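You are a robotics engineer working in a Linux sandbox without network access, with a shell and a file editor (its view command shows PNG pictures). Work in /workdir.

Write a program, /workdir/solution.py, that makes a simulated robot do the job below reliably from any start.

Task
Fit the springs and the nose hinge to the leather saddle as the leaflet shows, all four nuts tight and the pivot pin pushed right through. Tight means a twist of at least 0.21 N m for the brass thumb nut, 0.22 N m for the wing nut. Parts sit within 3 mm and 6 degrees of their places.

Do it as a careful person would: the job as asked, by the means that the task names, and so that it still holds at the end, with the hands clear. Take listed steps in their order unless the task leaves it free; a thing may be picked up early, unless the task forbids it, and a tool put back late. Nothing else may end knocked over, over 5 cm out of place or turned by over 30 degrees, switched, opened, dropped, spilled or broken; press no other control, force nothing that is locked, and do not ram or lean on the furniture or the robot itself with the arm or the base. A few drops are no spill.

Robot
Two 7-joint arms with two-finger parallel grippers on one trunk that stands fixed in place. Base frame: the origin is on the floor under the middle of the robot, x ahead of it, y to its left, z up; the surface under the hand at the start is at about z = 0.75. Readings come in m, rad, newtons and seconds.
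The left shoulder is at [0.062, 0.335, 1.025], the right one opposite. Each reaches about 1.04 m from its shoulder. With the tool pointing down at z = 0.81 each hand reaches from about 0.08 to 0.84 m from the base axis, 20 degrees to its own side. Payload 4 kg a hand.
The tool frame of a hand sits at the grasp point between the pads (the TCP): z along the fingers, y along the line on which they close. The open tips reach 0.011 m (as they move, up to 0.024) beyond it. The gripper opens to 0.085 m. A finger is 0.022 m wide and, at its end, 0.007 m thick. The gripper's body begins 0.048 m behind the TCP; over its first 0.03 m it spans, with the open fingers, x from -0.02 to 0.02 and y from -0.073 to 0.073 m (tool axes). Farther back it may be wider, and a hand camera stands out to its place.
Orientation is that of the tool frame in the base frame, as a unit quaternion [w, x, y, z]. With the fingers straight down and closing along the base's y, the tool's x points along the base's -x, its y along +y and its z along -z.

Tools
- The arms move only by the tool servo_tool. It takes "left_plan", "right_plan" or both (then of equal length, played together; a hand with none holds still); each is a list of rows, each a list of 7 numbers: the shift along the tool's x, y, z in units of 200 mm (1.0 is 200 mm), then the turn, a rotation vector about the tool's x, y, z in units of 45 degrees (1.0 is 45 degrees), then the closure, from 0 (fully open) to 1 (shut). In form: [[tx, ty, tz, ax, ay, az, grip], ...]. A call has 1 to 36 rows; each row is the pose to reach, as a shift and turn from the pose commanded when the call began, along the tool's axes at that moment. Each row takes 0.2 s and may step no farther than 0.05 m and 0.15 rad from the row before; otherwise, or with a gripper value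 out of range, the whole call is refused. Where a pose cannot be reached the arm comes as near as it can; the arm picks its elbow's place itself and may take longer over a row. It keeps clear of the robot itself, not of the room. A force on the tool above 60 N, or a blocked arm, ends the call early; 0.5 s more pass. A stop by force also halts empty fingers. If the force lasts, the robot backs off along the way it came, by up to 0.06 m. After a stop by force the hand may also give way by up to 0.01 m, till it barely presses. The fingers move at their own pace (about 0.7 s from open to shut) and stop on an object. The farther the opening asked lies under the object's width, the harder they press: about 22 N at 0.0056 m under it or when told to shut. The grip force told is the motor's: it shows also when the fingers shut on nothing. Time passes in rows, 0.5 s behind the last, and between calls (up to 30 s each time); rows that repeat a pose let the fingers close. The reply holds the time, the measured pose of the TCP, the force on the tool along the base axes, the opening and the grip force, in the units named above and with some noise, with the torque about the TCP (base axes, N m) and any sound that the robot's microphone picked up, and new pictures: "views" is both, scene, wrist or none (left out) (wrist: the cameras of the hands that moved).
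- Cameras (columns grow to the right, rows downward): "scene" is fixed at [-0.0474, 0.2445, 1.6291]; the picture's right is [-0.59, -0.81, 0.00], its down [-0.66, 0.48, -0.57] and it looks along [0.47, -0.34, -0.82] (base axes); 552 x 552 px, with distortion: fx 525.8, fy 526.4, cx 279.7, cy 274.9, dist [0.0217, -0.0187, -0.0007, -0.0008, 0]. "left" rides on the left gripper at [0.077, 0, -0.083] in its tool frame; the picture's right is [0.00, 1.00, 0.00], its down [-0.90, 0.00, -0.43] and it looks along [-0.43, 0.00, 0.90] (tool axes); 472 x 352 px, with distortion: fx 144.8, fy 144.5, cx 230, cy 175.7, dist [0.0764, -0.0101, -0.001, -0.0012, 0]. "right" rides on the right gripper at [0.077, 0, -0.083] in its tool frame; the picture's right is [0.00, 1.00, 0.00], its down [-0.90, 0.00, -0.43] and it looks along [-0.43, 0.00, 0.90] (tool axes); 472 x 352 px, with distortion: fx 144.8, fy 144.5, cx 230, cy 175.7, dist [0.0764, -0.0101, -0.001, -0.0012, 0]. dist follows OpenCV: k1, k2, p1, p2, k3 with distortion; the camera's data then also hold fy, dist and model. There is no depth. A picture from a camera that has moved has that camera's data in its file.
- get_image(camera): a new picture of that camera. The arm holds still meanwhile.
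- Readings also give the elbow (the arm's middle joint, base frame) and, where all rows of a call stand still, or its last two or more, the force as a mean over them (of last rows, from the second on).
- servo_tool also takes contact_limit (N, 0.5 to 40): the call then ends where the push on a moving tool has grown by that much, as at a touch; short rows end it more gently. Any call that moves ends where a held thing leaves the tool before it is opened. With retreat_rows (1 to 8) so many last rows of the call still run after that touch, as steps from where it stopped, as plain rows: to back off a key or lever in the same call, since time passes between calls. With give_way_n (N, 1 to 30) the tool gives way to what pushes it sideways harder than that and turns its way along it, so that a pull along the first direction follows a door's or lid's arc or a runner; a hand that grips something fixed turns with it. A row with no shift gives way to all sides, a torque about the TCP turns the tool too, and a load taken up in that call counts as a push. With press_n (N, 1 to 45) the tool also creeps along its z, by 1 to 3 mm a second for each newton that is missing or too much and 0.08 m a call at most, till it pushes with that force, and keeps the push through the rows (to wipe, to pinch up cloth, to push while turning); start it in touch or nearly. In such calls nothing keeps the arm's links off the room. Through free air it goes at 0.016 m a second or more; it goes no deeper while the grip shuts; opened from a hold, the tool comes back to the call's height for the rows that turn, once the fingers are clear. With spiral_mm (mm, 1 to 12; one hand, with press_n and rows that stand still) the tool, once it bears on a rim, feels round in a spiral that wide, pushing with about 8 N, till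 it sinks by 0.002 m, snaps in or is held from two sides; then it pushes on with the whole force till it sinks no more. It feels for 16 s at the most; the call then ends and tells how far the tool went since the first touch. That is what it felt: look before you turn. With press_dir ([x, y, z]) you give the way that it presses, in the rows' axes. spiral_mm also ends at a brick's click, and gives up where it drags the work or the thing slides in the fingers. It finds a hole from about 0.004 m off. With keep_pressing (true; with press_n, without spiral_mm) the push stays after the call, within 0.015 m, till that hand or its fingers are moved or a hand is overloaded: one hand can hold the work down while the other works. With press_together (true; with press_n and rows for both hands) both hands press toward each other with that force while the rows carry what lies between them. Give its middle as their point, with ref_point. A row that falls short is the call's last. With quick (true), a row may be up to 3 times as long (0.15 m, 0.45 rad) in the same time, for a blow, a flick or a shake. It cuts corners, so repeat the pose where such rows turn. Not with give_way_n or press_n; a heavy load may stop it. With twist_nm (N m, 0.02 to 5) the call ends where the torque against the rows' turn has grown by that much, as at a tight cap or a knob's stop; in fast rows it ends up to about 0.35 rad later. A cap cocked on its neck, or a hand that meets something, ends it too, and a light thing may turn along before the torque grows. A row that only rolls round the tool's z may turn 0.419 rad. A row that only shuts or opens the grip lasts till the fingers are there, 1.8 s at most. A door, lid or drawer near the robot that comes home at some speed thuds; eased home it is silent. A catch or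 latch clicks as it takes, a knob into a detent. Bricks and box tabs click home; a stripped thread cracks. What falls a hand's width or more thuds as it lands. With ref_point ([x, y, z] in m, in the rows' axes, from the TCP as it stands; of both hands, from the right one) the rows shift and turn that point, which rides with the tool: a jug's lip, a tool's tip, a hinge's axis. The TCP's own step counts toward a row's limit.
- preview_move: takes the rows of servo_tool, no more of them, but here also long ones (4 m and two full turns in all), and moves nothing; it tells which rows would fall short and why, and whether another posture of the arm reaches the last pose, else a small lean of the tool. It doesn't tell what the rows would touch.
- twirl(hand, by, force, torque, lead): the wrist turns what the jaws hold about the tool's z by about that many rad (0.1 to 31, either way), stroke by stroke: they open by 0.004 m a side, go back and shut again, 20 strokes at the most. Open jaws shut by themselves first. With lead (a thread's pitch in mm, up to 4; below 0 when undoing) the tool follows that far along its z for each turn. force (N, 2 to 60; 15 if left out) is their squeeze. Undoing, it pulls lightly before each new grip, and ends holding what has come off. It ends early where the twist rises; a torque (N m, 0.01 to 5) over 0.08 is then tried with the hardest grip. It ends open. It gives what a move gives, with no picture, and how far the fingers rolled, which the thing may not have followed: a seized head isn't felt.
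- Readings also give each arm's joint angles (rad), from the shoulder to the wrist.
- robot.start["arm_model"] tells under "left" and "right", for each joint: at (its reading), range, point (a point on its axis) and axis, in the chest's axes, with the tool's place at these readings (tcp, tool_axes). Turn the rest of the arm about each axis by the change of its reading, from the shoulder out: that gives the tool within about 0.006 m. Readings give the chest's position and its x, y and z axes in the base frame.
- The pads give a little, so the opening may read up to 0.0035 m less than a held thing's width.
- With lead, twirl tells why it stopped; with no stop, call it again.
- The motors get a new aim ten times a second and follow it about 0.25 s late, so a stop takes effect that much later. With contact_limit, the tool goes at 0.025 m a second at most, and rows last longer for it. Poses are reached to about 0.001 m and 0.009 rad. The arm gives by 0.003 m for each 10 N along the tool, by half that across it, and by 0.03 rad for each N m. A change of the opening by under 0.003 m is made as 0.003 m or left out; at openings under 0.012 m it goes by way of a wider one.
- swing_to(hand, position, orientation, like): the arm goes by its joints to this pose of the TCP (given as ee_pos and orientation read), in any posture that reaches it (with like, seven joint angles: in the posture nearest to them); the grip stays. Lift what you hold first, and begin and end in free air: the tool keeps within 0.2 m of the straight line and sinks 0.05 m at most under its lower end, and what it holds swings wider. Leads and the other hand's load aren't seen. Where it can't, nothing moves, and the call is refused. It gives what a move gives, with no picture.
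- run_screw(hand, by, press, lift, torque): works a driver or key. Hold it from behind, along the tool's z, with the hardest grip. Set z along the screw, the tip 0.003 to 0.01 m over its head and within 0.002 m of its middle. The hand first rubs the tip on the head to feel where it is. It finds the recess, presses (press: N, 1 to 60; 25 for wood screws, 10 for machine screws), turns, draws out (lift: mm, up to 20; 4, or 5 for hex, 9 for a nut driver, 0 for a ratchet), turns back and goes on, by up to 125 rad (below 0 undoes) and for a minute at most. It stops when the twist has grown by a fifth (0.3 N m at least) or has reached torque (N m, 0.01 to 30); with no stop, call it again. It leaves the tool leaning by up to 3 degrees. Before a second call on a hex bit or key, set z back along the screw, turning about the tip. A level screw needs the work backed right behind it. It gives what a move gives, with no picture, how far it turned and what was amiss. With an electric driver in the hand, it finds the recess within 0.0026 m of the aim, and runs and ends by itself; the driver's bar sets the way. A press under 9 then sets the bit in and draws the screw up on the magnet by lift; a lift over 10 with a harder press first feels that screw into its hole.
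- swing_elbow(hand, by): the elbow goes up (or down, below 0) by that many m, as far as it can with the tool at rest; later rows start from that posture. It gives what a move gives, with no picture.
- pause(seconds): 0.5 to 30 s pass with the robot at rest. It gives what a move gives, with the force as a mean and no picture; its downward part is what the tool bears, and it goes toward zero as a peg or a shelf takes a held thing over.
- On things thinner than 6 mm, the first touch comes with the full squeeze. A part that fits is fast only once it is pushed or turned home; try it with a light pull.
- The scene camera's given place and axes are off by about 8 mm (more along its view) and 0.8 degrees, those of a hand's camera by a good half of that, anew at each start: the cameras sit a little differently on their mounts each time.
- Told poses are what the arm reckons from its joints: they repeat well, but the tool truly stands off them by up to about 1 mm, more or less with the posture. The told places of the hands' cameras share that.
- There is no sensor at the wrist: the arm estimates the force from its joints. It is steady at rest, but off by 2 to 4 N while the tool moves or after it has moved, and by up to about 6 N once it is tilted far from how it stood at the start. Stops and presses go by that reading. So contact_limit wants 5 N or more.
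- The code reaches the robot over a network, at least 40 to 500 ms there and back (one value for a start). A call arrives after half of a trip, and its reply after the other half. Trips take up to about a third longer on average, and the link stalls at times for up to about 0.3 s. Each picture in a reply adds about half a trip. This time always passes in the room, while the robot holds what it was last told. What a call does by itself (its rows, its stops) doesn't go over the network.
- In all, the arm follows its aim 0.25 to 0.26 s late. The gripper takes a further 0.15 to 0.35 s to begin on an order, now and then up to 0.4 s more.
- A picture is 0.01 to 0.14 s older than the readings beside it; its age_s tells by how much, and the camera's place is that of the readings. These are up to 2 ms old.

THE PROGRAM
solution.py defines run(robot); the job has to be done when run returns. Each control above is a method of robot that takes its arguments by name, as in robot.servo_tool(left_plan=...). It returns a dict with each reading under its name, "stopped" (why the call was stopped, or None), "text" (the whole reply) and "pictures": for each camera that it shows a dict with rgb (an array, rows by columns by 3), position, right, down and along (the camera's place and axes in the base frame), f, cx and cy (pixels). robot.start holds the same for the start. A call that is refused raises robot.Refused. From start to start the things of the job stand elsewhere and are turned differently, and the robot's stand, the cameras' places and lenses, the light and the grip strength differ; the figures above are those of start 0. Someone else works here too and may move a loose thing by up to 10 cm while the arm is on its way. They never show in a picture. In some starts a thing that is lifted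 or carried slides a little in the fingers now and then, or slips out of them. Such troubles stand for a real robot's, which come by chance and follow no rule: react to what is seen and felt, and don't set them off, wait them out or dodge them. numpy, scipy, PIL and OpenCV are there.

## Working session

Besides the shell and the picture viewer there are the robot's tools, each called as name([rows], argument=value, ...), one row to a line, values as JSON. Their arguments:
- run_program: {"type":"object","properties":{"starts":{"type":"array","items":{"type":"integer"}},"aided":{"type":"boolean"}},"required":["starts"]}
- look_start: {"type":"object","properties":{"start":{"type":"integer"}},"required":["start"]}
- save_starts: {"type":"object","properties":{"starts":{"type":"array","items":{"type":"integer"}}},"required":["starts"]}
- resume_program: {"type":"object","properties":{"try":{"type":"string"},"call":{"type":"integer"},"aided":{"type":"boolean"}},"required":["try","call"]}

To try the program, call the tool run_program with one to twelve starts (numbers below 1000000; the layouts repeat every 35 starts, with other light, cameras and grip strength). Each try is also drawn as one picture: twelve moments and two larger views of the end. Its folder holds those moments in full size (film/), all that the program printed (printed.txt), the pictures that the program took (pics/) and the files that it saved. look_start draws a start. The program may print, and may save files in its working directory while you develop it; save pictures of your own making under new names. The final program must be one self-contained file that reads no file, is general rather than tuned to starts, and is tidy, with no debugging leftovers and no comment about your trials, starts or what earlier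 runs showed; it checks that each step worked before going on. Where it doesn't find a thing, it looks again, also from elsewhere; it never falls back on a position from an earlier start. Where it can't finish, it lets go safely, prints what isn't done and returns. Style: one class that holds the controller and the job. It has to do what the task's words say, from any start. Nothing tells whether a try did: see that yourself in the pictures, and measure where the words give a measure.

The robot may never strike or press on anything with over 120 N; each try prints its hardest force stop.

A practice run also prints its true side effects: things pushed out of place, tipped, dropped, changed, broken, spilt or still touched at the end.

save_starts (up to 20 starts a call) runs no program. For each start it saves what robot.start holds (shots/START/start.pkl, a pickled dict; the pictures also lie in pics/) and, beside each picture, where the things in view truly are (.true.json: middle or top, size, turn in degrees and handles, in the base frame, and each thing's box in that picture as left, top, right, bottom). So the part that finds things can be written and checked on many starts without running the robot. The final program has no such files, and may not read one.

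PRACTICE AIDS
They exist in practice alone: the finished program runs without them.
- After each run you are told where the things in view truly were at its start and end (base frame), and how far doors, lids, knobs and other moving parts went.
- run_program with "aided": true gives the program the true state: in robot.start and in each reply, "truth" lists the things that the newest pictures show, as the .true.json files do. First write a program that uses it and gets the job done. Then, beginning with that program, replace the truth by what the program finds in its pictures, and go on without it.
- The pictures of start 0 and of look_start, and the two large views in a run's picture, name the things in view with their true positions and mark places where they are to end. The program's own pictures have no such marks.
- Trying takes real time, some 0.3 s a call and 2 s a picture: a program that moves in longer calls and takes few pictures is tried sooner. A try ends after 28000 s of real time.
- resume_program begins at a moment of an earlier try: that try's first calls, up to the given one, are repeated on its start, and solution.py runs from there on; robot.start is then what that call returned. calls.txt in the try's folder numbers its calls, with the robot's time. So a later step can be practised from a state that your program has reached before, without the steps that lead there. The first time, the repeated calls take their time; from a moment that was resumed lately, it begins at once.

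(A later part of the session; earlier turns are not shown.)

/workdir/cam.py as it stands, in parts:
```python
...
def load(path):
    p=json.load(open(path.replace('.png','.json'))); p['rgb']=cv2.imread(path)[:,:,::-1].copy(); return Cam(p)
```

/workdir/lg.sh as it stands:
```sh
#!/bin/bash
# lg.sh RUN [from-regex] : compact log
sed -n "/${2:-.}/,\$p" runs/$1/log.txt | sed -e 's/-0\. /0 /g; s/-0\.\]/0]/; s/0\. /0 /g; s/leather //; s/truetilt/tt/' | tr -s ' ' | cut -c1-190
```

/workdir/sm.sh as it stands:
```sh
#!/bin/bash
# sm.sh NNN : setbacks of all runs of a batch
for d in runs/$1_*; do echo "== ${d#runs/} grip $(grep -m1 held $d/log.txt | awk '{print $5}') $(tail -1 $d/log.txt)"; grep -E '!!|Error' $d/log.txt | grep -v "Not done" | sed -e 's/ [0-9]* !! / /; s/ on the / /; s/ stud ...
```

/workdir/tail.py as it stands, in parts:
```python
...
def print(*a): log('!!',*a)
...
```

run_program(starts=[140,141,145,148,150,154,159,162,163,169,171,174], aided=true)

```text
start 140: the program ran to its end; ended at 2048 s after 918 calls; force stops 0; side effects: none; picture: runs/050_start140/film.png
truly, at the start (base frame, m): coil spring middle [0.655, 0.037, 0.769], turned -90.0 degrees; spring cup middle [0.761, 0.066, 0.757], turned -172.0 degrees; thick leather washer middle [0.44, 0.12, 0.77], turned -90.0 degrees; coil spring middle [0.565, 0.114, 0.794], turned 123.0 degrees; spring cup middle [0.299, 0.14, 0.757], turned 141.0 degrees; thick leather washer middle [0.44, 0.055, 0.77], turned -90.0 degrees; spring cross bar middle [0.473, -0.56, 0.783], turned -11.0 degrees; thick leather washer middle [0.375, 0.12, 0.77], turned -90.0 degrees; hinge spacer middle [0.511, 0.128, 0.765], turned 155.0 degrees; thick leather washer middle [0.375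, 0.055, 0.77], turned -90.0 degrees; hinge spacer middle [0.726, 0.149, 0.755], turned 16.0 degrees; nose hinge middle [0.493, -0.477, 0.782], turned -86.0 degrees; pivot block middle [0.622, -0.35, 0.787], turned -1.0 degrees; pivot pin middle [0.623, -0.413, 0.78], turned -86.0 degrees; brass thumb nut middle [0.575, 0.197, 0.767], turned -90.0 degrees; brass thumb nut middle [0.507, 0.197, 0.767], turned -90.0 degrees
truly, at the end (base frame, m): coil spring middle [0.556, -0.245, 0.833], turned 24.0 degrees; spring cup middle [0.555, -0.245, 0.868], turned -175.0 degrees; coil spring middle [0.554, -0.096, 0.833], turned 130.0 degrees; spring cup middle [0.554, -0.095, 0.868], turned 142.0 degrees; thick leather washer middle [0.476, -0.171, 0.799], turned -90.0 degrees; spring cross bar middle [0.554, -0.171, 0.897], turned 90.0 degrees; thick leather washer middle [0.554, -0.095, 0.878], turned -98.0 degrees; hinge spacer middle [0.476, -0.171, 0.807], turned 171.0 degrees; thick leather washer middle [0.421, -0.17, 0.799], turned -86.0 degrees; hinge spacer middle [0.421, -0.171, 0.807], turned -10.0 degrees; nose hinge middle [0.422, -0.171, 0.827], turned -90.0 degrees; pivot block middle [0.366, -0.171, 0.844], turned -90.0 degrees; pivot pin middle [0.366, -0.176, 0.828], turned -90.0 degrees; brass thumb nut middle [0.554, -0.246, 0.894], turned -95.0 degrees; brass thumb nut middle [0.554, -0.096, 0.894], turned -56.0 degrees; wing nut middle [0.476, -0.171, 0.828], turned 145.0 degrees

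start 141: the program ran to its end; ended at 2863 s after 1447 calls; force stops 0; side effects: none; picture: runs/050_start141/film.png
truly, at the start (base frame, m): coil spring middle [0.691, 0.201, 0.784], turned -106.0 degrees; spring cup middle [0.369, 0.169, 0.758], turned -33.0 degrees; thick leather washer middle [0.49, 0.27, 0.77], turned -90.0 degrees; coil spring middle [0.638, 0.257, 0.794], turned -84.0 degrees; spring cup middle [0.735, 0.283, 0.757], turned -67.0 degrees; thick leather washer middle [0.49, 0.205, 0.77], turned -90.0 degrees; spring cross bar middle [0.698, -0.288, 0.766], turned -88.0 degrees; thick leather washer middle [0.425, 0.27, 0.77], turned -90.0 degrees; hinge spacer middle [0.429, 0.44, 0.755], turned 42.0 degrees; thick leather washer middle [0.425, 0.205, 0.77], turned -90.0 degrees; hinge spacer middle [0.791, 0.417, 0.755], turned 106.0 degrees; nose hinge middle [0.486, -0.357, 0.782], turned -90.0 degrees; pivot block middle [0.532, -0.19, 0.763], turned -81.0 degrees; pivot pin middle [0.62, -0.303, 0.78], turned -90.0 degrees; brass thumb nut middle [0.625, 0.347, 0.767], turned -90.0 degrees; brass thumb nut middle [0.557, 0.347, 0.767], turned -90.0 degrees
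truly, at the end (base frame, m): coil spring middle [0.602, -0.095, 0.833], turned -105.0 degrees; spring cup middle [0.602, -0.095, 0.868], turned -28.0 degrees; coil spring middle [0.604, 0.056, 0.833], turned -58.0 degrees; spring cup middle [0.604, 0.056, 0.868], turned -48.0 degrees; thick leather washer middle [0.524, -0.019, 0.799], turned -99.0 degrees; spring cross bar middle [0.604, -0.02, 0.897], turned -90.0 degrees; thick leather washer middle [0.469, -0.019, 0.799], turned -88.0 degrees; nose hinge middle [0.471, -0.02, 0.827], turned -90.0 degrees; pivot block middle [0.415, -0.019, 0.844], turned -90.0 degrees; pivot pin middle [0.415, -0.024, 0.828], turned -90.0 degrees; brass thumb nut middle [0.603, -0.095, 0.894], turned -79.0 degrees; brass thumb nut middle [0.604, 0.055, 0.894], turned 13.0 degrees; wing nut middle [0.525, -0.019, 0.828], turned -1.0 degrees; wing nut middle [0.469, -0.019, 0.828], turned -165.0 degrees; rib board middle [0.52, -0.348, 0.765], turned -90.0 degrees; peg board middle [0.525, 0.275, 0.76], turned -90.0 degrees

start 145: the program ran to its end; ended at 2439 s after 959 calls; force stops 0; side effects: none; picture: runs/050_start145/film.png
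truly, at the start (base frame, m): coil spring middle [0.625, 0.155, 0.794], turned -90.0 degrees; spring cup middle [0.359, 0.318, 0.757], turned -97.0 degrees; thick leather washer middle [0.49, 0.22, 0.77], turned -90.0 degrees; coil spring middle [0.825, 0.113, 0.784], turned -99.0 degrees; spring cup middle [0.763, 0.087, 0.757], turned -87.0 degrees; thick leather washer middle [0.49, 0.155, 0.77], turned -90.0 degrees; spring cross bar middle [0.594, -0.517, 0.766], turned -3.0 degrees; thick leather washer middle [0.425, 0.22, 0.77], turned -90.0 degrees; hinge spacer middle [0.626, 0.346, 0.758], turned 1.0 degrees; thick leather washer middle [0.425, 0.155, 0.77], turned -90.0 degrees; hinge spacer middle [0.674, 0.208, 0.758], turned 87.0 degrees; nose hinge middle [0.469, -0.408, 0.782], turned 74.0 degrees; pivot block middle [0.585, -0.233, 0.777], turned 38.0 degrees; pivot pin middle [0.647, -0.325, 0.78], turned -90.0 degrees; brass thumb nut middle [0.625, 0.297, 0.767], turned -90.0 degrees; brass thumb nut middle [0.557, 0.297, 0.767], turned -90.0 degrees
truly, at the end (base frame, m): coil spring middle [0.605, -0.145, 0.833], turned -177.0 degrees; spring cup middle [0.606, 0.005, 0.868], turned -93.0 degrees; coil spring middle [0.605, 0.005, 0.833], turned -96.0 degrees; spring cup middle [0.604, -0.145, 0.868], turned -77.0 degrees; thick leather washer middle [0.526, -0.069, 0.799], turned -83.0 degrees; spring cross bar middle [0.606, -0.071, 0.897], turned -90.0 degrees; thick leather washer middle [0.604, 0.005, 0.878], turned -98.0 degrees; thick leather washer middle [0.471, -0.069, 0.799], turned 27.0 degrees; nose hinge middle [0.472, -0.07, 0.827], turned -91.0 degrees; pivot block middle [0.416, -0.068, 0.844], turned -91.0 degrees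; pivot pin middle [0.416, -0.074, 0.828], turned -91.0 degrees; brass thumb nut middle [0.604, -0.145, 0.894], turned 18.0 degrees; brass thumb nut middle [0.605, 0.005, 0.894], turned -131.0 degrees; wing nut middle [0.527, -0.07, 0.828], turned -12.0 degrees; wing nut middle [0.471, -0.069, 0.828], turned -164.0 degrees; rib board middle [0.547, -0.369, 0.765], turned -90.0 degrees

start 148: the program ran to its end; ended at 2184 s after 914 calls; force stops 0; side effects: none; picture: runs/050_start148/film.png
truly, at the start (base frame, m): coil spring middle [0.685, 0.074, 0.794], turned 12.0 degrees; spring cup middle [0.509, 0.048, 0.758], turned -81.0 degrees; thick leather washer middle [0.54, 0.17, 0.77], turned -90.0 degrees; coil spring middle [0.77, 0.172, 0.784], turned -60.0 degrees; spring cup middle [0.768, 0.29, 0.757], turned 158.0 degrees; thick leather washer middle [0.54, 0.105, 0.77], turned -90.0 degrees; spring cross bar middle [0.554, -0.55, 0.775], turned 167.0 degrees; thick leather washer middle [0.475, 0.17, 0.77], turned -90.0 degrees; hinge spacer middle [0.401, 0.227, 0.755], turned 151.0 degrees; thick leather washer middle [0.475, 0.105, 0.77], turned -90.0 degrees; hinge spacer middle [0.424, 0.073, 0.758], turned 91.0 degrees; nose hinge middle [0.537, -0.424, 0.782], turned -80.0 degrees; pivot block middle [0.403, -0.17, 0.777], turned -165.0 degrees; pivot pin middle [0.64, -0.347, 0.78], turned -71.0 degrees; brass thumb nut middle [0.675, 0.247, 0.767], turned -90.0 degrees; brass thumb nut middle [0.607, 0.247, 0.767], turned -90.0 degrees
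truly, at the end (base frame, m): coil spring middle [0.654, -0.195, 0.833], turned 5.0 degrees; spring cup middle [0.654, -0.195, 0.868], turned -45.0 degrees; coil spring middle [0.656, -0.044, 0.833], turned -85.0 degrees; spring cup middle [0.655, -0.045, 0.868], turned 59.0 degrees; thick leather washer middle [0.576, -0.12, 0.799], turned -98.0 degrees; spring cross bar middle [0.654, -0.12, 0.897], turned 90.0 degrees; thick leather washer middle [0.521, -0.119, 0.799], turned -89.0 degrees; nose hinge middle [0.522, -0.119, 0.827], turned -91.0 degrees; pivot block middle [0.466, -0.118, 0.844], turned 89.0 degrees; pivot pin middle [0.466, -0.124, 0.828], turned -91.0 degrees; brass thumb nut middle [0.654, -0.195, 0.894], turned -170.0 degrees; brass thumb nut middle [0.655, -0.045, 0.894], turned -111.0 degrees; wing nut middle [0.576, -0.12, 0.828], turned -50.0 degrees; wing nut middle [0.52, -0.119, 0.828], turned -161.0 degrees; rib board middle [0.56, -0.421, 0.765], turned -71.0 degrees

start 150: the program ran to its end; ended at 2181 s after 1001 calls; force stops 0; side effects: none; picture: runs/050_start150/film.png
truly, at the start (base frame, m): coil spring middle [0.789, 0.132, 0.784], turned -74.0 degrees; spring cup middle [0.743, 0.335, 0.757], turned -168.0 degrees; thick leather washer middle [0.521, 0.149, 0.77], turned -93.0 degrees; coil spring middle [0.749, 0.213, 0.784], turned 67.0 degrees; spring cup middle [0.41, 0.213, 0.762], turned 65.0 degrees; thick leather washer middle [0.517, 0.084, 0.77], turned -93.0 degrees; spring cross bar middle [0.602, -0.577, 0.772], turned -129.0 degrees; thick leather washer middle [0.456, 0.153, 0.77], turned -93.0 degrees; hinge spacer middle [0.617, 0.297, 0.755], turned -1.0 degrees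; thick leather washer middle [0.453, 0.088, 0.77], turned -93.0 degrees; hinge spacer middle [0.704, 0.262, 0.758], turned -179.0 degrees; nose hinge middle [0.514, -0.422, 0.782], turned -87.0 degrees; pivot block middle [0.769, -0.231, 0.777], turned 116.0 degrees; pivot pin middle [0.646, -0.361, 0.78], turned -87.0 degrees; brass thumb nut middle [0.66, 0.218, 0.767], turned -93.0 degrees; brass thumb nut middle [0.592, 0.222, 0.767], turned -93.0 degrees
truly, at the end (base frame, m): coil spring middle [0.655, -0.194, 0.833], turned -91.0 degrees; spring cup middle [0.656, -0.045, 0.868], turned -153.0 degrees; coil spring middle [0.656, -0.044, 0.833], turned 71.0 degrees; spring cup middle [0.654, -0.195, 0.868], turned 135.0 degrees; thick leather washer middle [0.577, -0.12, 0.799], turned -103.0 degrees; spring cross bar middle [0.656, -0.12, 0.897], turned -90.0 degrees; thick leather washer middle [0.521, -0.119, 0.799], turned -134.0 degrees; nose hinge middle [0.522, -0.119, 0.827], turned -91.0 degrees; pivot block middle [0.467, -0.118, 0.844], turned -90.0 degrees; pivot pin middle [0.467, -0.124, 0.828], turned -91.0 degrees; brass thumb nut middle [0.655, -0.195, 0.894], turned -131.0 degrees; brass thumb nut middle [0.655, -0.045, 0.894], turned 10.0 degrees; wing nut middle [0.577, -0.119, 0.828], turned 111.0 degrees; wing nut middle [0.521, -0.119, 0.828], turned -167.0 degrees; rib board middle [0.548, -0.41, 0.765], turned -87.0 degrees

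start 154: the program ran to its end; ended at 2422 s after 967 calls; force stops 0; side effects: none; picture: runs/050_start154/film.png
truly, at the start (base frame, m): coil spring middle [0.709, 0.121, 0.784], turned 161.0 degrees; spring cup middle [0.476, 0.331, 0.757], turned 106.0 degrees; thick leather washer middle [0.49, 0.17, 0.77], turned -90.0 degrees; coil spring middle [0.652, 0.181, 0.794], turned 5.0 degrees; spring cup middle [0.367, 0.218, 0.758], turned 178.0 degrees; thick leather washer middle [0.49, 0.105, 0.77], turned -90.0 degrees; spring cross bar middle [0.63, -0.539, 0.776], turned -78.0 degrees; thick leather washer middle [0.425, 0.17, 0.77], turned -90.0 degrees; hinge spacer middle [0.355, 0.145, 0.755], turned -153.0 degrees; thick leather washer middle [0.425, 0.105, 0.77], turned -90.0 degrees; hinge spacer middle [0.593, 0.342, 0.755], turned 54.0 degrees; nose hinge middle [0.49, -0.432, 0.782], turned -92.0 degrees; pivot block middle [0.84, -0.338, 0.777], turned 131.0 degrees; pivot pin middle [0.626, -0.382, 0.78], turned -92.0 degrees; brass thumb nut middle [0.625, 0.247, 0.767], turned -90.0 degrees; brass thumb nut middle [0.557, 0.247, 0.767], turned -90.0 degrees
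truly, at the end (base frame, m): spring cup middle [0.605, -0.045, 0.868], turned 94.0 degrees; coil spring middle [0.605, -0.046, 0.833], turned 0.0 degrees; spring cup middle [0.604, -0.196, 0.868], turned -97.0 degrees; thick leather washer middle [0.527, -0.12, 0.799], turned -96.0 degrees; spring cross bar middle [0.605, -0.121, 0.897], turned -90.0 degrees; thick leather washer middle [0.47, -0.119, 0.799], turned 98.0 degrees; nose hinge middle [0.471, -0.12, 0.827], turned -91.0 degrees; pivot block middle [0.416, -0.119, 0.844], turned -91.0 degrees; pivot pin middle [0.416, -0.125, 0.828], turned -91.0 degrees; brass thumb nut middle [0.604, -0.196, 0.894], turned 69.0 degrees; brass thumb nut middle [0.605, -0.046, 0.894], turned -2.0 degrees; wing nut middle [0.526, -0.12, 0.828], turned 148.0 degrees; wing nut middle [0.47, -0.12, 0.828], turned -73.0 degrees; rib board middle [0.524, -0.424, 0.765], turned -92.0 degrees

start 159: the program ran to its end; ended at 2072 s after 948 calls; force stops 0; side effects: none; picture: runs/050_start159/film.png
truly, at the start (base frame, m): coil spring middle [0.743, 0.076, 0.784], turned 103.0 degrees; spring cup middle [0.374, 0.227, 0.757], turned 128.0 degrees; thick leather washer middle [0.54, 0.17, 0.77], turned -90.0 degrees; coil spring middle [0.786, 0.181, 0.784], turned -75.0 degrees; spring cup middle [0.677, 0.187, 0.767], turned -117.0 degrees; thick leather washer middle [0.54, 0.105, 0.77], turned -90.0 degrees; spring cross bar middle [0.68, -0.492, 0.784], turned -172.0 degrees; thick leather washer middle [0.475, 0.17, 0.77], turned -90.0 degrees; hinge spacer middle [0.711, 0.347, 0.755], turned -127.0 degrees; thick leather washer middle [0.475, 0.105, 0.77], turned -90.0 degrees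; hinge spacer middle [0.436, 0.141, 0.765], turned 80.0 degrees; nose hinge middle [0.516, -0.441, 0.78], turned -173.0 degrees; pivot block middle [0.612, -0.588, 0.777], turned 66.0 degrees; pivot pin middle [0.693, -0.353, 0.78], turned -81.0 degrees; brass thumb nut middle [0.675, 0.247, 0.767], turned -90.0 degrees; brass thumb nut middle [0.566, 0.244, 0.767], turned 128.0 degrees
truly, at the end (base frame, m): coil spring middle [0.653, -0.195, 0.833], turned 134.0 degrees; spring cup middle [0.656, -0.045, 0.868], turned -171.0 degrees; coil spring middle [0.656, -0.045, 0.833], turned -118.0 degrees; spring cup middle [0.653, -0.195, 0.868], turned -106.0 degrees; thick leather washer middle [0.577, -0.118, 0.799], turned -92.0 degrees; spring cross bar middle [0.655, -0.12, 0.897], turned -91.0 degrees; thick leather washer middle [0.655, -0.044, 0.878], turned -88.0 degrees; thick leather washer middle [0.521, -0.118, 0.799], turned 169.0 degrees; nose hinge middle [0.522, -0.118, 0.827], turned -91.0 degrees; pivot block middle [0.466, -0.117, 0.844], turned 89.0 degrees; pivot pin middle [0.466, -0.122, 0.828], turned -92.0 degrees; brass thumb nut middle [0.653, -0.195, 0.894], turned -152.0 degrees; brass thumb nut middle [0.655, -0.045, 0.894], turned 115.0 degrees; wing nut middle [0.576, -0.118, 0.828], turned -16.0 degrees; wing nut middle [0.52, -0.118, 0.828], turned 97.0 degrees; rib board middle [0.601, -0.412, 0.765], turned -81.0 degrees

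start 162: the program ran to its end; ended at 2099 s after 967 calls; force stops 0; side effects: none; picture: runs/050_start162/film.png
truly, at the start (base frame, m): coil spring middle [0.739, 0.044, 0.794], turned 120.0 degrees; spring cup middle [0.642, 0.0, 0.762], turned -95.0 degrees; thick leather washer middle [0.572, 0.11, 0.77], turned -87.0 degrees; coil spring middle [0.87, 0.118, 0.784], turned 12.0 degrees; spring cup middle [0.662, 0.283, 0.757], turned -3.0 degrees; thick leather washer middle [0.575, 0.045, 0.77], turned -87.0 degrees; spring cross bar middle [0.661, -0.656, 0.771], turned -44.0 degrees; thick leather washer middle [0.507, 0.107, 0.77], turned -87.0 degrees; hinge spacer middle [0.445, -0.068, 0.755], turned -134.0 degrees; thick leather washer middle [0.51, 0.042, 0.77], turned -87.0 degrees; hinge spacer middle [0.807, 0.121, 0.755], turned 47.0 degrees; nose hinge middle [0.635, -0.49, 0.782], turned -106.0 degrees; pivot block middle [0.464, -0.437, 0.777], turned -58.0 degrees; pivot pin middle [0.779, -0.475, 0.78], turned -106.0 degrees; brass thumb nut middle [0.703, 0.194, 0.767], turned -87.0 degrees; brass thumb nut middle [0.635, 0.19, 0.767], turned -87.0 degrees
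truly, at the end (base frame, m): coil spring middle [0.704, -0.245, 0.833], turned 152.0 degrees; spring cup middle [0.703, -0.245, 0.868], turned -43.0 degrees; coil spring middle [0.705, -0.094, 0.833], turned 20.0 degrees; spring cup middle [0.705, -0.094, 0.868], turned -91.0 degrees; thick leather washer middle [0.625, -0.168, 0.799], turned -116.0 degrees; spring cross bar middle [0.705, -0.169, 0.897], turned -91.0 degrees; thick leather washer middle [0.57, -0.167, 0.799], turned -166.0 degrees; nose hinge middle [0.571, -0.168, 0.827], turned -92.0 degrees; pivot block middle [0.516, -0.165, 0.844], turned -92.0 degrees; pivot pin middle [0.516, -0.172, 0.828], turned -92.0 degrees; brass thumb nut middle [0.703, -0.244, 0.894], turned -88.0 degrees; brass thumb nut middle [0.705, -0.094, 0.894], turned 112.0 degrees; wing nut middle [0.57, -0.167, 0.828], turned 111.0 degrees; wing nut middle [0.626, -0.168, 0.828], turned 155.0 degrees; rib board middle [0.669, -0.49, 0.765], turned -105.0 degrees

start 163: the program ran to its end; ended at 2358 s after 942 calls; force stops 0; side effects: none; picture: runs/050_start163/film.png
truly, at the start (base frame, m): coil spring middle [0.78, 0.008, 0.784], turned -74.0 degrees; spring cup middle [0.404, 0.244, 0.757], turned -159.0 degrees; thick leather washer middle [0.54, 0.17, 0.77], turned -90.0 degrees; coil spring middle [0.675, 0.125, 0.794], turned 32.0 degrees; spring cup middle [0.763, 0.097, 0.757], turned -173.0 degrees; thick leather washer middle [0.54, 0.105, 0.77], turned -90.0 degrees; spring cross bar middle [0.614, -0.583, 0.773], turned -3.0 degrees; thick leather washer middle [0.475, 0.17, 0.77], turned -90.0 degrees; hinge spacer middle [0.424, 0.072, 0.755], turned -22.0 degrees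; thick leather washer middle [0.475, 0.105, 0.77], turned -90.0 degrees; hinge spacer middle [0.463, 0.331, 0.755], turned -30.0 degrees; nose hinge middle [0.563, -0.474, 0.782], turned -77.0 degrees; pivot block middle [0.673, -0.282, 0.777], turned 109.0 degrees; pivot pin middle [0.682, -0.391, 0.78], turned -77.0 degrees; brass thumb nut middle [0.725, 0.235, 0.761], turned -97.0 degrees; brass thumb nut middle [0.559, 0.219, 0.767], turned 38.0 degrees
truly, at the end (base frame, m): coil spring middle [0.654, -0.195, 0.833], turned -102.0 degrees; spring cup middle [0.654, -0.045, 0.868], turned -159.0 degrees; coil spring middle [0.655, -0.046, 0.833], turned 30.0 degrees; spring cup middle [0.654, -0.196, 0.868], turned 132.0 degrees; thick leather washer middle [0.576, -0.121, 0.799], turned -89.0 degrees; spring cross bar middle [0.655, -0.12, 0.897], turned -90.0 degrees; thick leather washer middle [0.52, -0.12, 0.799], turned -15.0 degrees; nose hinge middle [0.522, -0.121, 0.827], turned -91.0 degrees; pivot block middle [0.466, -0.121, 0.844], turned 90.0 degrees; pivot pin middle [0.466, -0.125, 0.828], turned -90.0 degrees; brass thumb nut middle [0.654, -0.045, 0.894], turned -72.0 degrees; brass thumb nut middle [0.654, -0.195, 0.894], turned 103.0 degrees; wing nut middle [0.576, -0.12, 0.828], turned 115.0 degrees; wing nut middle [0.52, -0.12, 0.828], turned -155.0 degrees; rib board middle [0.594, -0.456, 0.765], turned -77.0 degrees

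start 169: the program ran to its end; ended at 2087 s after 919 calls; force stops 0; side effects: none; picture: runs/050_start169/film.png
truly, at the start (base frame, m): coil spring middle [0.632, 0.103, 0.794], turned -35.0 degrees; spring cup middle [0.547, 0.166, 0.767], turned 32.0 degrees; thick leather washer middle [0.48, 0.152, 0.77], turned -92.0 degrees; coil spring middle [0.789, 0.19, 0.784], turned 60.0 degrees; spring cup middle [0.527, 0.358, 0.757], turned -12.0 degrees; thick leather washer middle [0.478, 0.087, 0.77], turned -92.0 degrees; spring cross bar middle [0.563, -0.586, 0.772], turned -68.0 degrees; thick leather washer middle [0.415, 0.154, 0.77], turned -92.0 degrees; hinge spacer middle [0.451, 0.353, 0.755], turned -179.0 degrees; thick leather washer middle [0.413, 0.089, 0.77], turned -92.0 degrees; hinge spacer middle [0.437, 0.255, 0.765], turned 45.0 degrees; nose hinge middle [0.448, -0.503, 0.774], turned 32.0 degrees; pivot block middle [0.757, -0.358, 0.777], turned -105.0 degrees; pivot pin middle [0.625, -0.371, 0.78], turned -90.0 degrees; brass thumb nut middle [0.617, 0.225, 0.767], turned -92.0 degrees; brass thumb nut middle [0.549, 0.227, 0.767], turned -92.0 degrees
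truly, at the end (base frame, m): coil spring middle [0.603, -0.197, 0.833], turned -29.0 degrees; spring cup middle [0.603, -0.196, 0.868], turned 31.0 degrees; coil spring middle [0.605, -0.046, 0.833], turned 63.0 degrees; spring cup middle [0.604, -0.045, 0.868], turned -7.0 degrees; thick leather washer middle [0.526, -0.121, 0.799], turned -156.0 degrees; spring cross bar middle [0.605, -0.121, 0.897], turned -90.0 degrees; thick leather washer middle [0.47, -0.119, 0.799], turned 0.0 degrees; nose hinge middle [0.471, -0.12, 0.827], turned -91.0 degrees; pivot block middle [0.415, -0.119, 0.844], turned -90.0 degrees; pivot pin middle [0.415, -0.124, 0.828], turned -91.0 degrees; brass thumb nut middle [0.603, -0.196, 0.894], turned -29.0 degrees; brass thumb nut middle [0.605, -0.046, 0.894], turned -62.0 degrees; wing nut middle [0.526, -0.12, 0.828], turned 171.0 degrees; wing nut middle [0.47, -0.119, 0.828], turned -69.0 degrees; rib board middle [0.525, -0.415, 0.765], turned -90.0 degrees

start 171: the program ran to its end; ended at 2039 s after 904 calls; force stops 0; side effects: none; picture: runs/050_start171/film.png
truly, at the start (base frame, m): coil spring middle [0.708, 0.153, 0.768], turned 86.0 degrees; spring cup middle [0.347, 0.145, 0.757], turned 1.0 degrees; thick leather washer middle [0.49, 0.22, 0.77], turned -90.0 degrees; coil spring middle [0.643, 0.227, 0.794], turned 43.0 degrees; spring cup middle [0.727, 0.089, 0.757], turned 78.0 degrees; thick leather washer middle [0.49, 0.155, 0.77], turned -90.0 degrees; spring cross bar middle [0.544, -0.424, 0.784], turned -4.0 degrees; thick leather washer middle [0.425, 0.22, 0.77], turned -90.0 degrees; hinge spacer middle [0.588, 0.351, 0.758], turned 174.0 degrees; thick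 leather washer middle [0.425, 0.155, 0.77], turned -90.0 degrees; hinge spacer middle [0.786, 0.314, 0.755], turned -130.0 degrees; nose hinge middle [0.504, -0.357, 0.782], turned -94.0 degrees; pivot block middle [0.595, -0.542, 0.777], turned 12.0 degrees; pivot pin middle [0.642, -0.311, 0.78], turned -94.0 degrees; brass thumb nut middle [0.709, 0.312, 0.757], turned -52.0 degrees; brass thumb nut middle [0.513, 0.299, 0.767], turned -73.0 degrees
truly, at the end (base frame, m): coil spring middle [0.605, -0.146, 0.833], turned 135.0 degrees; spring cup middle [0.607, 0.004, 0.868], turned -2.0 degrees; coil spring middle [0.607, 0.004, 0.833], turned 49.0 degrees; spring cup middle [0.605, -0.145, 0.868], turned 24.0 degrees; thick leather washer middle [0.527, -0.07, 0.799], turned -105.0 degrees; spring cross bar middle [0.606, -0.071, 0.897], turned -90.0 degrees; thick leather washer middle [0.471, -0.069, 0.799], turned -171.0 degrees; nose hinge middle [0.473, -0.07, 0.827], turned -91.0 degrees; pivot block middle [0.418, -0.069, 0.844], turned 90.0 degrees; pivot pin middle [0.418, -0.074, 0.828], turned -91.0 degrees; brass thumb nut middle [0.606, 0.005, 0.894], turned -68.0 degrees; wing nut middle [0.528, -0.07, 0.828], turned 133.0 degrees; wing nut middle [0.472, -0.069, 0.828], turned -144.0 degrees; rib board middle [0.539, -0.349, 0.765], turned -94.0 degrees

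start 174: the program ran to its end; ended at 2097 s after 900 calls; force stops 0; side effects: none; picture: runs/050_start174/film.png
truly, at the start (base frame, m): coil spring middle [0.718, 0.204, 0.784], turned 66.0 degrees; spring cup middle [0.363, 0.334, 0.757], turned -21.0 degrees; thick leather washer middle [0.49, 0.32, 0.77], turned -90.0 degrees; coil spring middle [0.713, 0.282, 0.784], turned 48.0 degrees; spring cup middle [0.392, 0.476, 0.757], turned 108.0 degrees; thick leather washer middle [0.49, 0.255, 0.77], turned -90.0 degrees; spring cross bar middle [0.695, -0.326, 0.78], turned -180.0 degrees; thick leather washer middle [0.425, 0.32, 0.77], turned -90.0 degrees; hinge spacer middle [0.77, 0.345, 0.755], turned -149.0 degrees; thick leather washer middle [0.425, 0.255, 0.77], turned -90.0 degrees; hinge spacer middle [0.482, 0.447, 0.758], turned 176.0 degrees; nose hinge middle [0.549, -0.257, 0.782], turned -88.0 degrees; pivot block middle [0.536, -0.449, 0.777], turned 63.0 degrees; pivot pin middle [0.682, -0.199, 0.78], turned -88.0 degrees; brass thumb nut middle [0.625, 0.397, 0.767], turned -90.0 degrees; brass thumb nut middle [0.557, 0.397, 0.767], turned -90.0 degrees
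truly, at the end (base frame, m): coil spring middle [0.603, -0.046, 0.833], turned 71.0 degrees; spring cup middle [0.604, -0.046, 0.868], turned -18.0 degrees; coil spring middle [0.605, 0.104, 0.833], turned 44.0 degrees; spring cup middle [0.605, 0.104, 0.868], turned 104.0 degrees; thick leather washer middle [0.527, 0.03, 0.799], turned -115.0 degrees; spring cross bar middle [0.604, 0.03, 0.897], turned -90.0 degrees; thick leather washer middle [0.47, 0.031, 0.799], turned -90.0 degrees; nose hinge middle [0.472, 0.03, 0.827], turned -91.0 degrees; pivot block middle [0.416, 0.032, 0.844], turned 89.0 degrees; pivot pin middle [0.416, 0.026, 0.828], turned -90.0 degrees; brass thumb nut middle [0.604, -0.045, 0.894], turned -159.0 degrees; brass thumb nut middle [0.605, 0.105, 0.894], turned 19.0 degrees; wing nut middle [0.526, 0.03, 0.828], turned 12.0 degrees; wing nut middle [0.47, 0.031, 0.828], turned 19.0 degrees; peg board middle [0.525, 0.325, 0.76], turned -90.0 degrees
```

```bash
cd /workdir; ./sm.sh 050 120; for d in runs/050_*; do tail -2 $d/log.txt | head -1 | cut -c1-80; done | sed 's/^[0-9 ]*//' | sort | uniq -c
```

```text
== 050_start140 grip 43.7 918 2048 END real 2515
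689 cross bar longs: cross bar is no longer where it was.
918 All parts are fitted and all four nuts are tight.
== 050_start141 grip 22.8 1447 2863 END real 3944
271 wing nut front nose: wing nut is no longer where it was.
391 772  SHOVE wing nut
417 wing nut rear nose: wing nut slipped out of the fingers.
436 877  SHOVE wing nut
454 925  SHOVE wing nut
626 pivot block in the clevis: pivot block slipped out of the fingers.
645 1306  SHOVE pivot block
705 pivot block in the clevis: pivot block slipped out of the fingers.
842 spring left long: spring is no longer where it was.
869 spring left long: spring slipped out of the fingers.
960 spring cup left long: spring cup slipped out of the fingers.
1141 spring cup left long: spring cup on the left long stud does not go in.
1447 All parts are fitted and all four nuts are tight.
== 050_start145 grip 19.9 959 2439 END real 3305
110 273  SHOVE spacer
141 spacer rear nose: fingers did not close properly on the spacer.
230 spacer front nose: fingers did not close properly on the spacer.
630 spring cup right long: spring cup seems to have moved.
959 All parts are fitted and all four nuts are tight.
== 050_start148 grip 30.5 914 2184 END real 2991
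226 wing nut front nose: wing nut seems to have moved.
236 wing nut front nose: wing nut is no longer where it was.
914 All parts are fitted and all four nuts are tight.
== 050_start150 grip 42.6 1001 2181 END real 2758
432 pivot block in the clevis: pivot block slipped out of the fingers.
451 905  SHOVE pivot block
468 945  SHOVE pivot block
611 spring left long: spring is no longer where it was.
1001 All parts are fitted and all four nuts are tight.
== 050_start154 grip 37.0 967 2422 END real 3564
967 All parts are fitted and all four nuts are tight.
== 050_start159 grip 24.6 948 2072 END real 3116
516 spring right long: spring seems to have moved.
527 spring right long: spring is no longer where it was.
948 All parts are fitted and all four nuts are tight.
== 050_start162 grip 30.1 967 2099 END real 2508
501 spring right long: spring seems to have moved.
967 All parts are fitted and all four nuts are tight.
== 050_start163 grip 28.4 942 2358 END real 3613
942 All parts are fitted and all four nuts are tight.
== 050_start169 grip 31.1 919 2087 END real 2558
919 All parts are fitted and all four nuts are tight.
== 050_start171 grip 24.1 904 2038 END real 2910
904 All parts are fitted and all four nuts are tight.
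== 050_start174 grip 30.9 900 2097 END real 2689
900 All parts are fitted and all four nuts are tight.
     12 !! All parts are fitted and all four nuts are tight.
```

```bash
cd /workdir && cat > /tmp/off.py <<'E'
import pickle,glob,sys,numpy as np
np.set_printoptions(suppress=True,precision=1,linewidth=200)
def recs(d):
    for n in sorted(glob.glob(d+'/views*.pkl'))[-2:]:
        f=open(n,'rb')
        try:
            while True: yield pickle.load(f)
        except Exception: pass
for d in sorted(glob.glob(f'/workdir/runs/{sys.argv[1]}_*')):
    best=None
    for r in recs(d):
        if r['tag']!='view': continue
        T={}
        for t in r['truth']: T.setdefault(t['name'],[]).append(t)
        sp=[t for t in T.get('spring cup',[]) if t['centre'][2]>.86]; wn=[t for t in T.get('wing nut',[]) if t['centre'][2]>.82]
        if len(wn)==2 and all(k in T for k in('nose hinge','pivot block','pivot pin')) and abs(T['pivot pin'][0]['centre'][2]-.828)<.003: best=(T,wn,r)
    if not best: print(d[-8:],'none'); continue
    T,wn,r=best; a,b=sorted((np.array(t['centre']) for t in wn),key=lambda c:c[0]); ex=(b-a)/np.linalg.norm(b-a); ey=np.cross([0,0,1],ex)
    f=lambda t:np.array([(np.array(t['centre'])-a)@ex,(np.array(t['centre'])-a)@ey,t['centre'][2]-.75])*1e3
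    print(d[-8:],'hinge',f(T['nose hinge'][0]),'block',f(T['pivot block'][0]),T['pivot block'][0].get('tilt'),'pin',f(T['pivot pin'][0]),'stud',round(np.linalg.norm(b-a)*1e3,1))
print(T['pivot block'][0])
E
python3 /tmp/off.py 050; grep -h twirl runs/050_*/log.txt | sed 's/^[0-9 ]*//' | cut -c1-260 | sed -E 's/[0-9]+\.[0-9]+ rad/N rad/g; s/[0-9]+ strokes?/N strokes/' | sort | uniq -c | sort -rn | head; grep -h wrench runs/050_*/log.txt | awk '{printf "%s/%s/%s ", $4,$5,$6}'
```

```text
start140 none
start141 hinge [ 2. -1. 77.] block [-54.   0.  94.] 0 pin [-54.  -6.  78.] stud 56.0
start145 none
start148 none
start150 none
start154 none
start159 none
start162 none
start163 none
start169 hinge [ 1.  0. 77.] block [-55.   0.  94.] 0 pin [-55.  -4.  79.] stud 56.0
start171 none
start174 none
{'name': 'pivot block', 'centre': [0.415, 0.031, 0.844], 'size': [0.027, 0.024, 0.054], 'yaw': 89.0, 'tilt': 0, 'foot_top_z': [0.817, 0.871]}
     24 stop twirl the twist at the wrist rose to the torque asked for
      9 twirl 0.3045 ['fingers rolled: 0.017', 'strokes: 2', 'stopped: the twist at the wrist rose to the torque asked for']
      5 twirl 0.3045 ['fingers rolled: 0.035', 'strokes: 2', 'stopped: the twist at the wrist rose to the torque asked for']
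      3 twirl 0.3045 ['fingers rolled: 3.002', 'strokes: 3']
      2 twirl 0.3045 ['fingers rolled: 3.002', 'strokes: 2']
      2 twirl 0.252 ['fingers rolled: 0.035', 'strokes: 2', 'stopped: the twist at the wrist rose to the torque asked for']
      1 twirl 0.3045 ['fingers rolled: 0.995', 'strokes: 4', 'stopped: the twist at the wrist rose to the torque asked for']
      1 twirl 0.3045 ['fingers rolled: 0.541', 'strokes: 2', 'stopped: the twist at the wrist rose to the torque asked for']
      1 twirl 0.3045 ['fingers rolled: 0.524', 'strokes: 2', 'stopped: the twist at the wrist rose to the torque asked for']
      1 twirl 0.3045 ['fingers rolled: 0.506', 'strokes: 2', 'stopped: the twist at the wrist rose to the torque asked for']
True/5/0.64 True/1/0.56 False/16/-0.04 True/6/0.6 False/16/0.03 True/6/0.59 True/4/0.68 True/4/0.62 True/7/0.58 True/6/0.62 True/7/0.6 True/9/0.72 True/6/0.67 True/10/0.71 True/11/0.71 True/10/0.62 True/6/0.56 True/2/0.61 True/5/0.6 False/16/0.05 True/6/0.62 True/6/0.7 True/3/0.68 True/4/0.59 True/7/0.58 True/8/0.64 True/2/0.6 
```

```bash
cd /workdir && for d in runs/050_* runs/049_*; do echo "${d#runs/} grip $(grep -m1 held $d/log.txt | awk '{print $5}') $(grep -E '^[0-9 ]+ twirl' $d/log.txt | sed -E "s/.*twirl ([0-9.]{4})[0-9]* .*rolled: ([-0-9.]+).*strokes: ([0-9]+)'(.*)/\1:\2\4/; s/, 'stopped.*torque asked.*/ OK;/; s/\]//" | tr '\n' ' ')"; done
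```

```text
050_start140 grip 43.7 0.30:0.017 OK; 0.30:0.017 OK; 
050_start141 grip 22.8 0.30:0.506 OK; 0.30:3.002 0.25:0.035 OK; 
050_start145 grip 19.9 0.30:3.002 0.25:3.002 0.22:0.035 OK; 0.30:3.002 0.25:0.297 OK; 
050_start148 grip 30.5 0.30:0.524 OK; 0.30:0.017 OK; 
050_start150 grip 42.6 0.30:0.035 OK; 0.30:0.035 OK; 
050_start154 grip 37.0 0.30:0.017 OK; 0.30:0.035 OK; 
050_start159 grip 24.6 0.30:0.541 OK; 0.30:0.017 OK; 
050_start162 grip 30.1 0.30:0.017 OK; 0.30:0.384 OK; 
050_start163 grip 28.4 0.30:0.035 OK; 0.30:3.002 0.25:0.035 OK; 
050_start169 grip 31.1 0.30:0.017 OK; 0.30:0.017 OK; 
050_start171 grip 24.1 0.30:3.002 0.25:0.017 OK; 0.30:0.995 OK; 
050_start174 grip 30.9 0.30:0.017 OK; 0.30:0.035 OK; 
049_start110 grip 44.1 
049_start115 grip 36.8 0.30:0.017 OK; 0.30:0.035 OK; 
049_start119 grip 30.5 
049_start123 grip 22.9 0.30:0.035 OK; 0.30:0.017 OK; 
049_start127 grip 41.4 
049_start128 grip 41.9 0.30:0.035 OK; 0.30:0.017 OK; 
049_start134 grip 25.6 0.30:0.017 OK; 0.30:1.012 OK; 
049_start135 grip 42.3 0.30:0.017 OK; 0.30:0.209 OK; 
049_start136 grip 35.3 0.30:0.017 OK; 0.30:0.017 OK; 
049_start137 grip 21.1 0.30:3.002 0.25:1.012 OK; 0.30:3.002 0.25:3.002 0.22:0.035 OK; 
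049_start138 grip 37.1 0.30:0.035 OK; 0.30:0.017 OK; 
049_start139 grip 35.5 
```

```bash
cd /workdir && ./lg.sh 050_start141 'SEAT 11' | sed -n '1,/SEAT 13/p' | awk '/push peck/{printf "%s ", $6; next} {print}' | cut -c1-400; ./lg.sh 050_start140 'SEAT 15' | sed -n '1,/SEAT 16/p' | cut -c1-200
```

```text
907 1841 SEAT 11 spring cup on the right long stud real 2184
918 1858 pinpoint spring cup 0.52 [370.2 168.9 758.7] tilt 6 roll 1 err[ 1.2 -0.1 0.7] tt 9 pic 159
918 1858 plan spring cup left seat tilt 6/0 cost -16 spare 14 fall 4 w41
923 1874 push take short 0.1 calls 1 [-0.7 0.7 -0.6]
927 1881 held 42.0 22.3
931 1887 inhand [ 0.8 0.5 -0.5 1.3] pic 161
931 1887 saddle [ 0.5 -0.3 0.1]
0.5 937 1903 fit is_seated 0.33 [-1. 0.3 2.3 4.3 -6.8 0.4] pic 162
937 1903 SEAT 12 spring cup on the left long stud real 2235
948 1920 pinpoint spring cup 0.45 [736.4 283.1 757. ] tilt 0 roll -0 err[ 1.4 0.1 0 ] tt 0 pic 165
948 1920 plan spring cup left seat tilt 0/0 cost -18 spare 14 fall 4 w41
955 1937 push take short -0.6 calls 1 [-1.7 -0.3 -0.7]
957 1940 held 41.2 22.4
959 1944 stop swing_to stopped (left hand): the held thing left the tool; the commanded pose is now the measured one
960 1946 !! spring cup on the left long stud: the spring cup slipped out of the fingers.
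978 1971 pinpoint spring cup 0.41 [655.7 111.8 757. ] tilt 0 roll -0 err[ 1.7 -0.2 0 ] tt 0 pic 172
978 1971 plan spring cup left seat tilt 10/10 cost -4 spare 14 fall 4 w41
983 1984 push take short 0.1 calls 1 [-1.2 0.8 0.6]
985 1987 held 40.3 22.6
989 1993 inhand None pic 174
989 1993 saddle [-0.4 0.1 -0.1]
38.1 37.8 38.0 37.9 37.8 37.8 37.8 37.9 37.8 37.6 37.8 37.7 37.8 37.6 37.2 37.1 37.7 37.7 37.8 37.3 37.5 37.8 37.8 37.8 37.8 37.6 37.6 37.6 37.6 36.6 36.3 35.8 35.7 35.8 36.6 37.1 37.3 1141 2194 !! spring cup on the left long stud: the spring cup on the left long stud does not go in.
1145 2199 inhand None pic 175
1148 2206 push put_down short 15.1 calls 2 [-1.8 0.7 0.8]
1160 2220 saddle [ 0 -0.1 0.1]
1160 2220 fit is_seated 0.10 [-0.1 -1.7 3.4 -8.3 -0.5 -0.1] pic 178
1169 2230 pinpoint spring cup 0.55 [605.9 211. 767. ] tilt 0 roll -0 err[ 0.9 0 0 ] tt 0 pic 181
1169 2230 plan spring cup left seat tilt 0/0 cost -18 spare 14 fall 4 w41
1174 2242 push take short 0.2 calls 1 [-0.9 -0.9 -0.7]
1176 2246 held 42.0 22.7
1180 2250 inhand [-0.4 -0.4 0.5 1.9] pic 183
1180 2250 saddle [0 -0.1 0 ]
-0.1 1186 2266 fit is_seated 0.36 [ 1.3 -0.7 1.8 -2.4 -1.9 -0.4] pic 184
1186 2266 SEAT 13 washer on the right long stud real 2714
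678 1509 SEAT 15 cross bar on the long studs real 1569
689 1527 pinpoint cross bar 0.12 [ 493.7 -568.6 789.3] tilt 162 roll -8 err[13.7 45.4 23.3] tt 0 pic 118
689 1527 !! cross bar on the long studs: the cross bar is no longer where it was.
708 1555 pinpoint cross bar 0.46 [ 478.5 -614.5 765.8] tilt 0 roll -0 err[-1.5 -0.5 -0.2] tt 0 pic 124
708 1555 plan cross bar right seat tilt 0/0 cost -13 spare 14 fall 0 w8
713 1572 push take short -0.4 calls 1 [ 1.4 -0.3 -0.9]
715 1574 held 7.9 44.2
719 1580 inhand [ 1.6 -0.7 -1.2 0.8] pic 126
719 1580 saddle [0 -0.5 0 ]
722 1591 push peck short 2.9 calls 2 [2.8 0.2 2.5]
725 1594 fit is_seated 0.53 [ 0.5 0.1 0.7 -0.4 0.2 -0.1] pic 127
725 1594 SEAT 16 thumb nut on the right long stud real 1642
```

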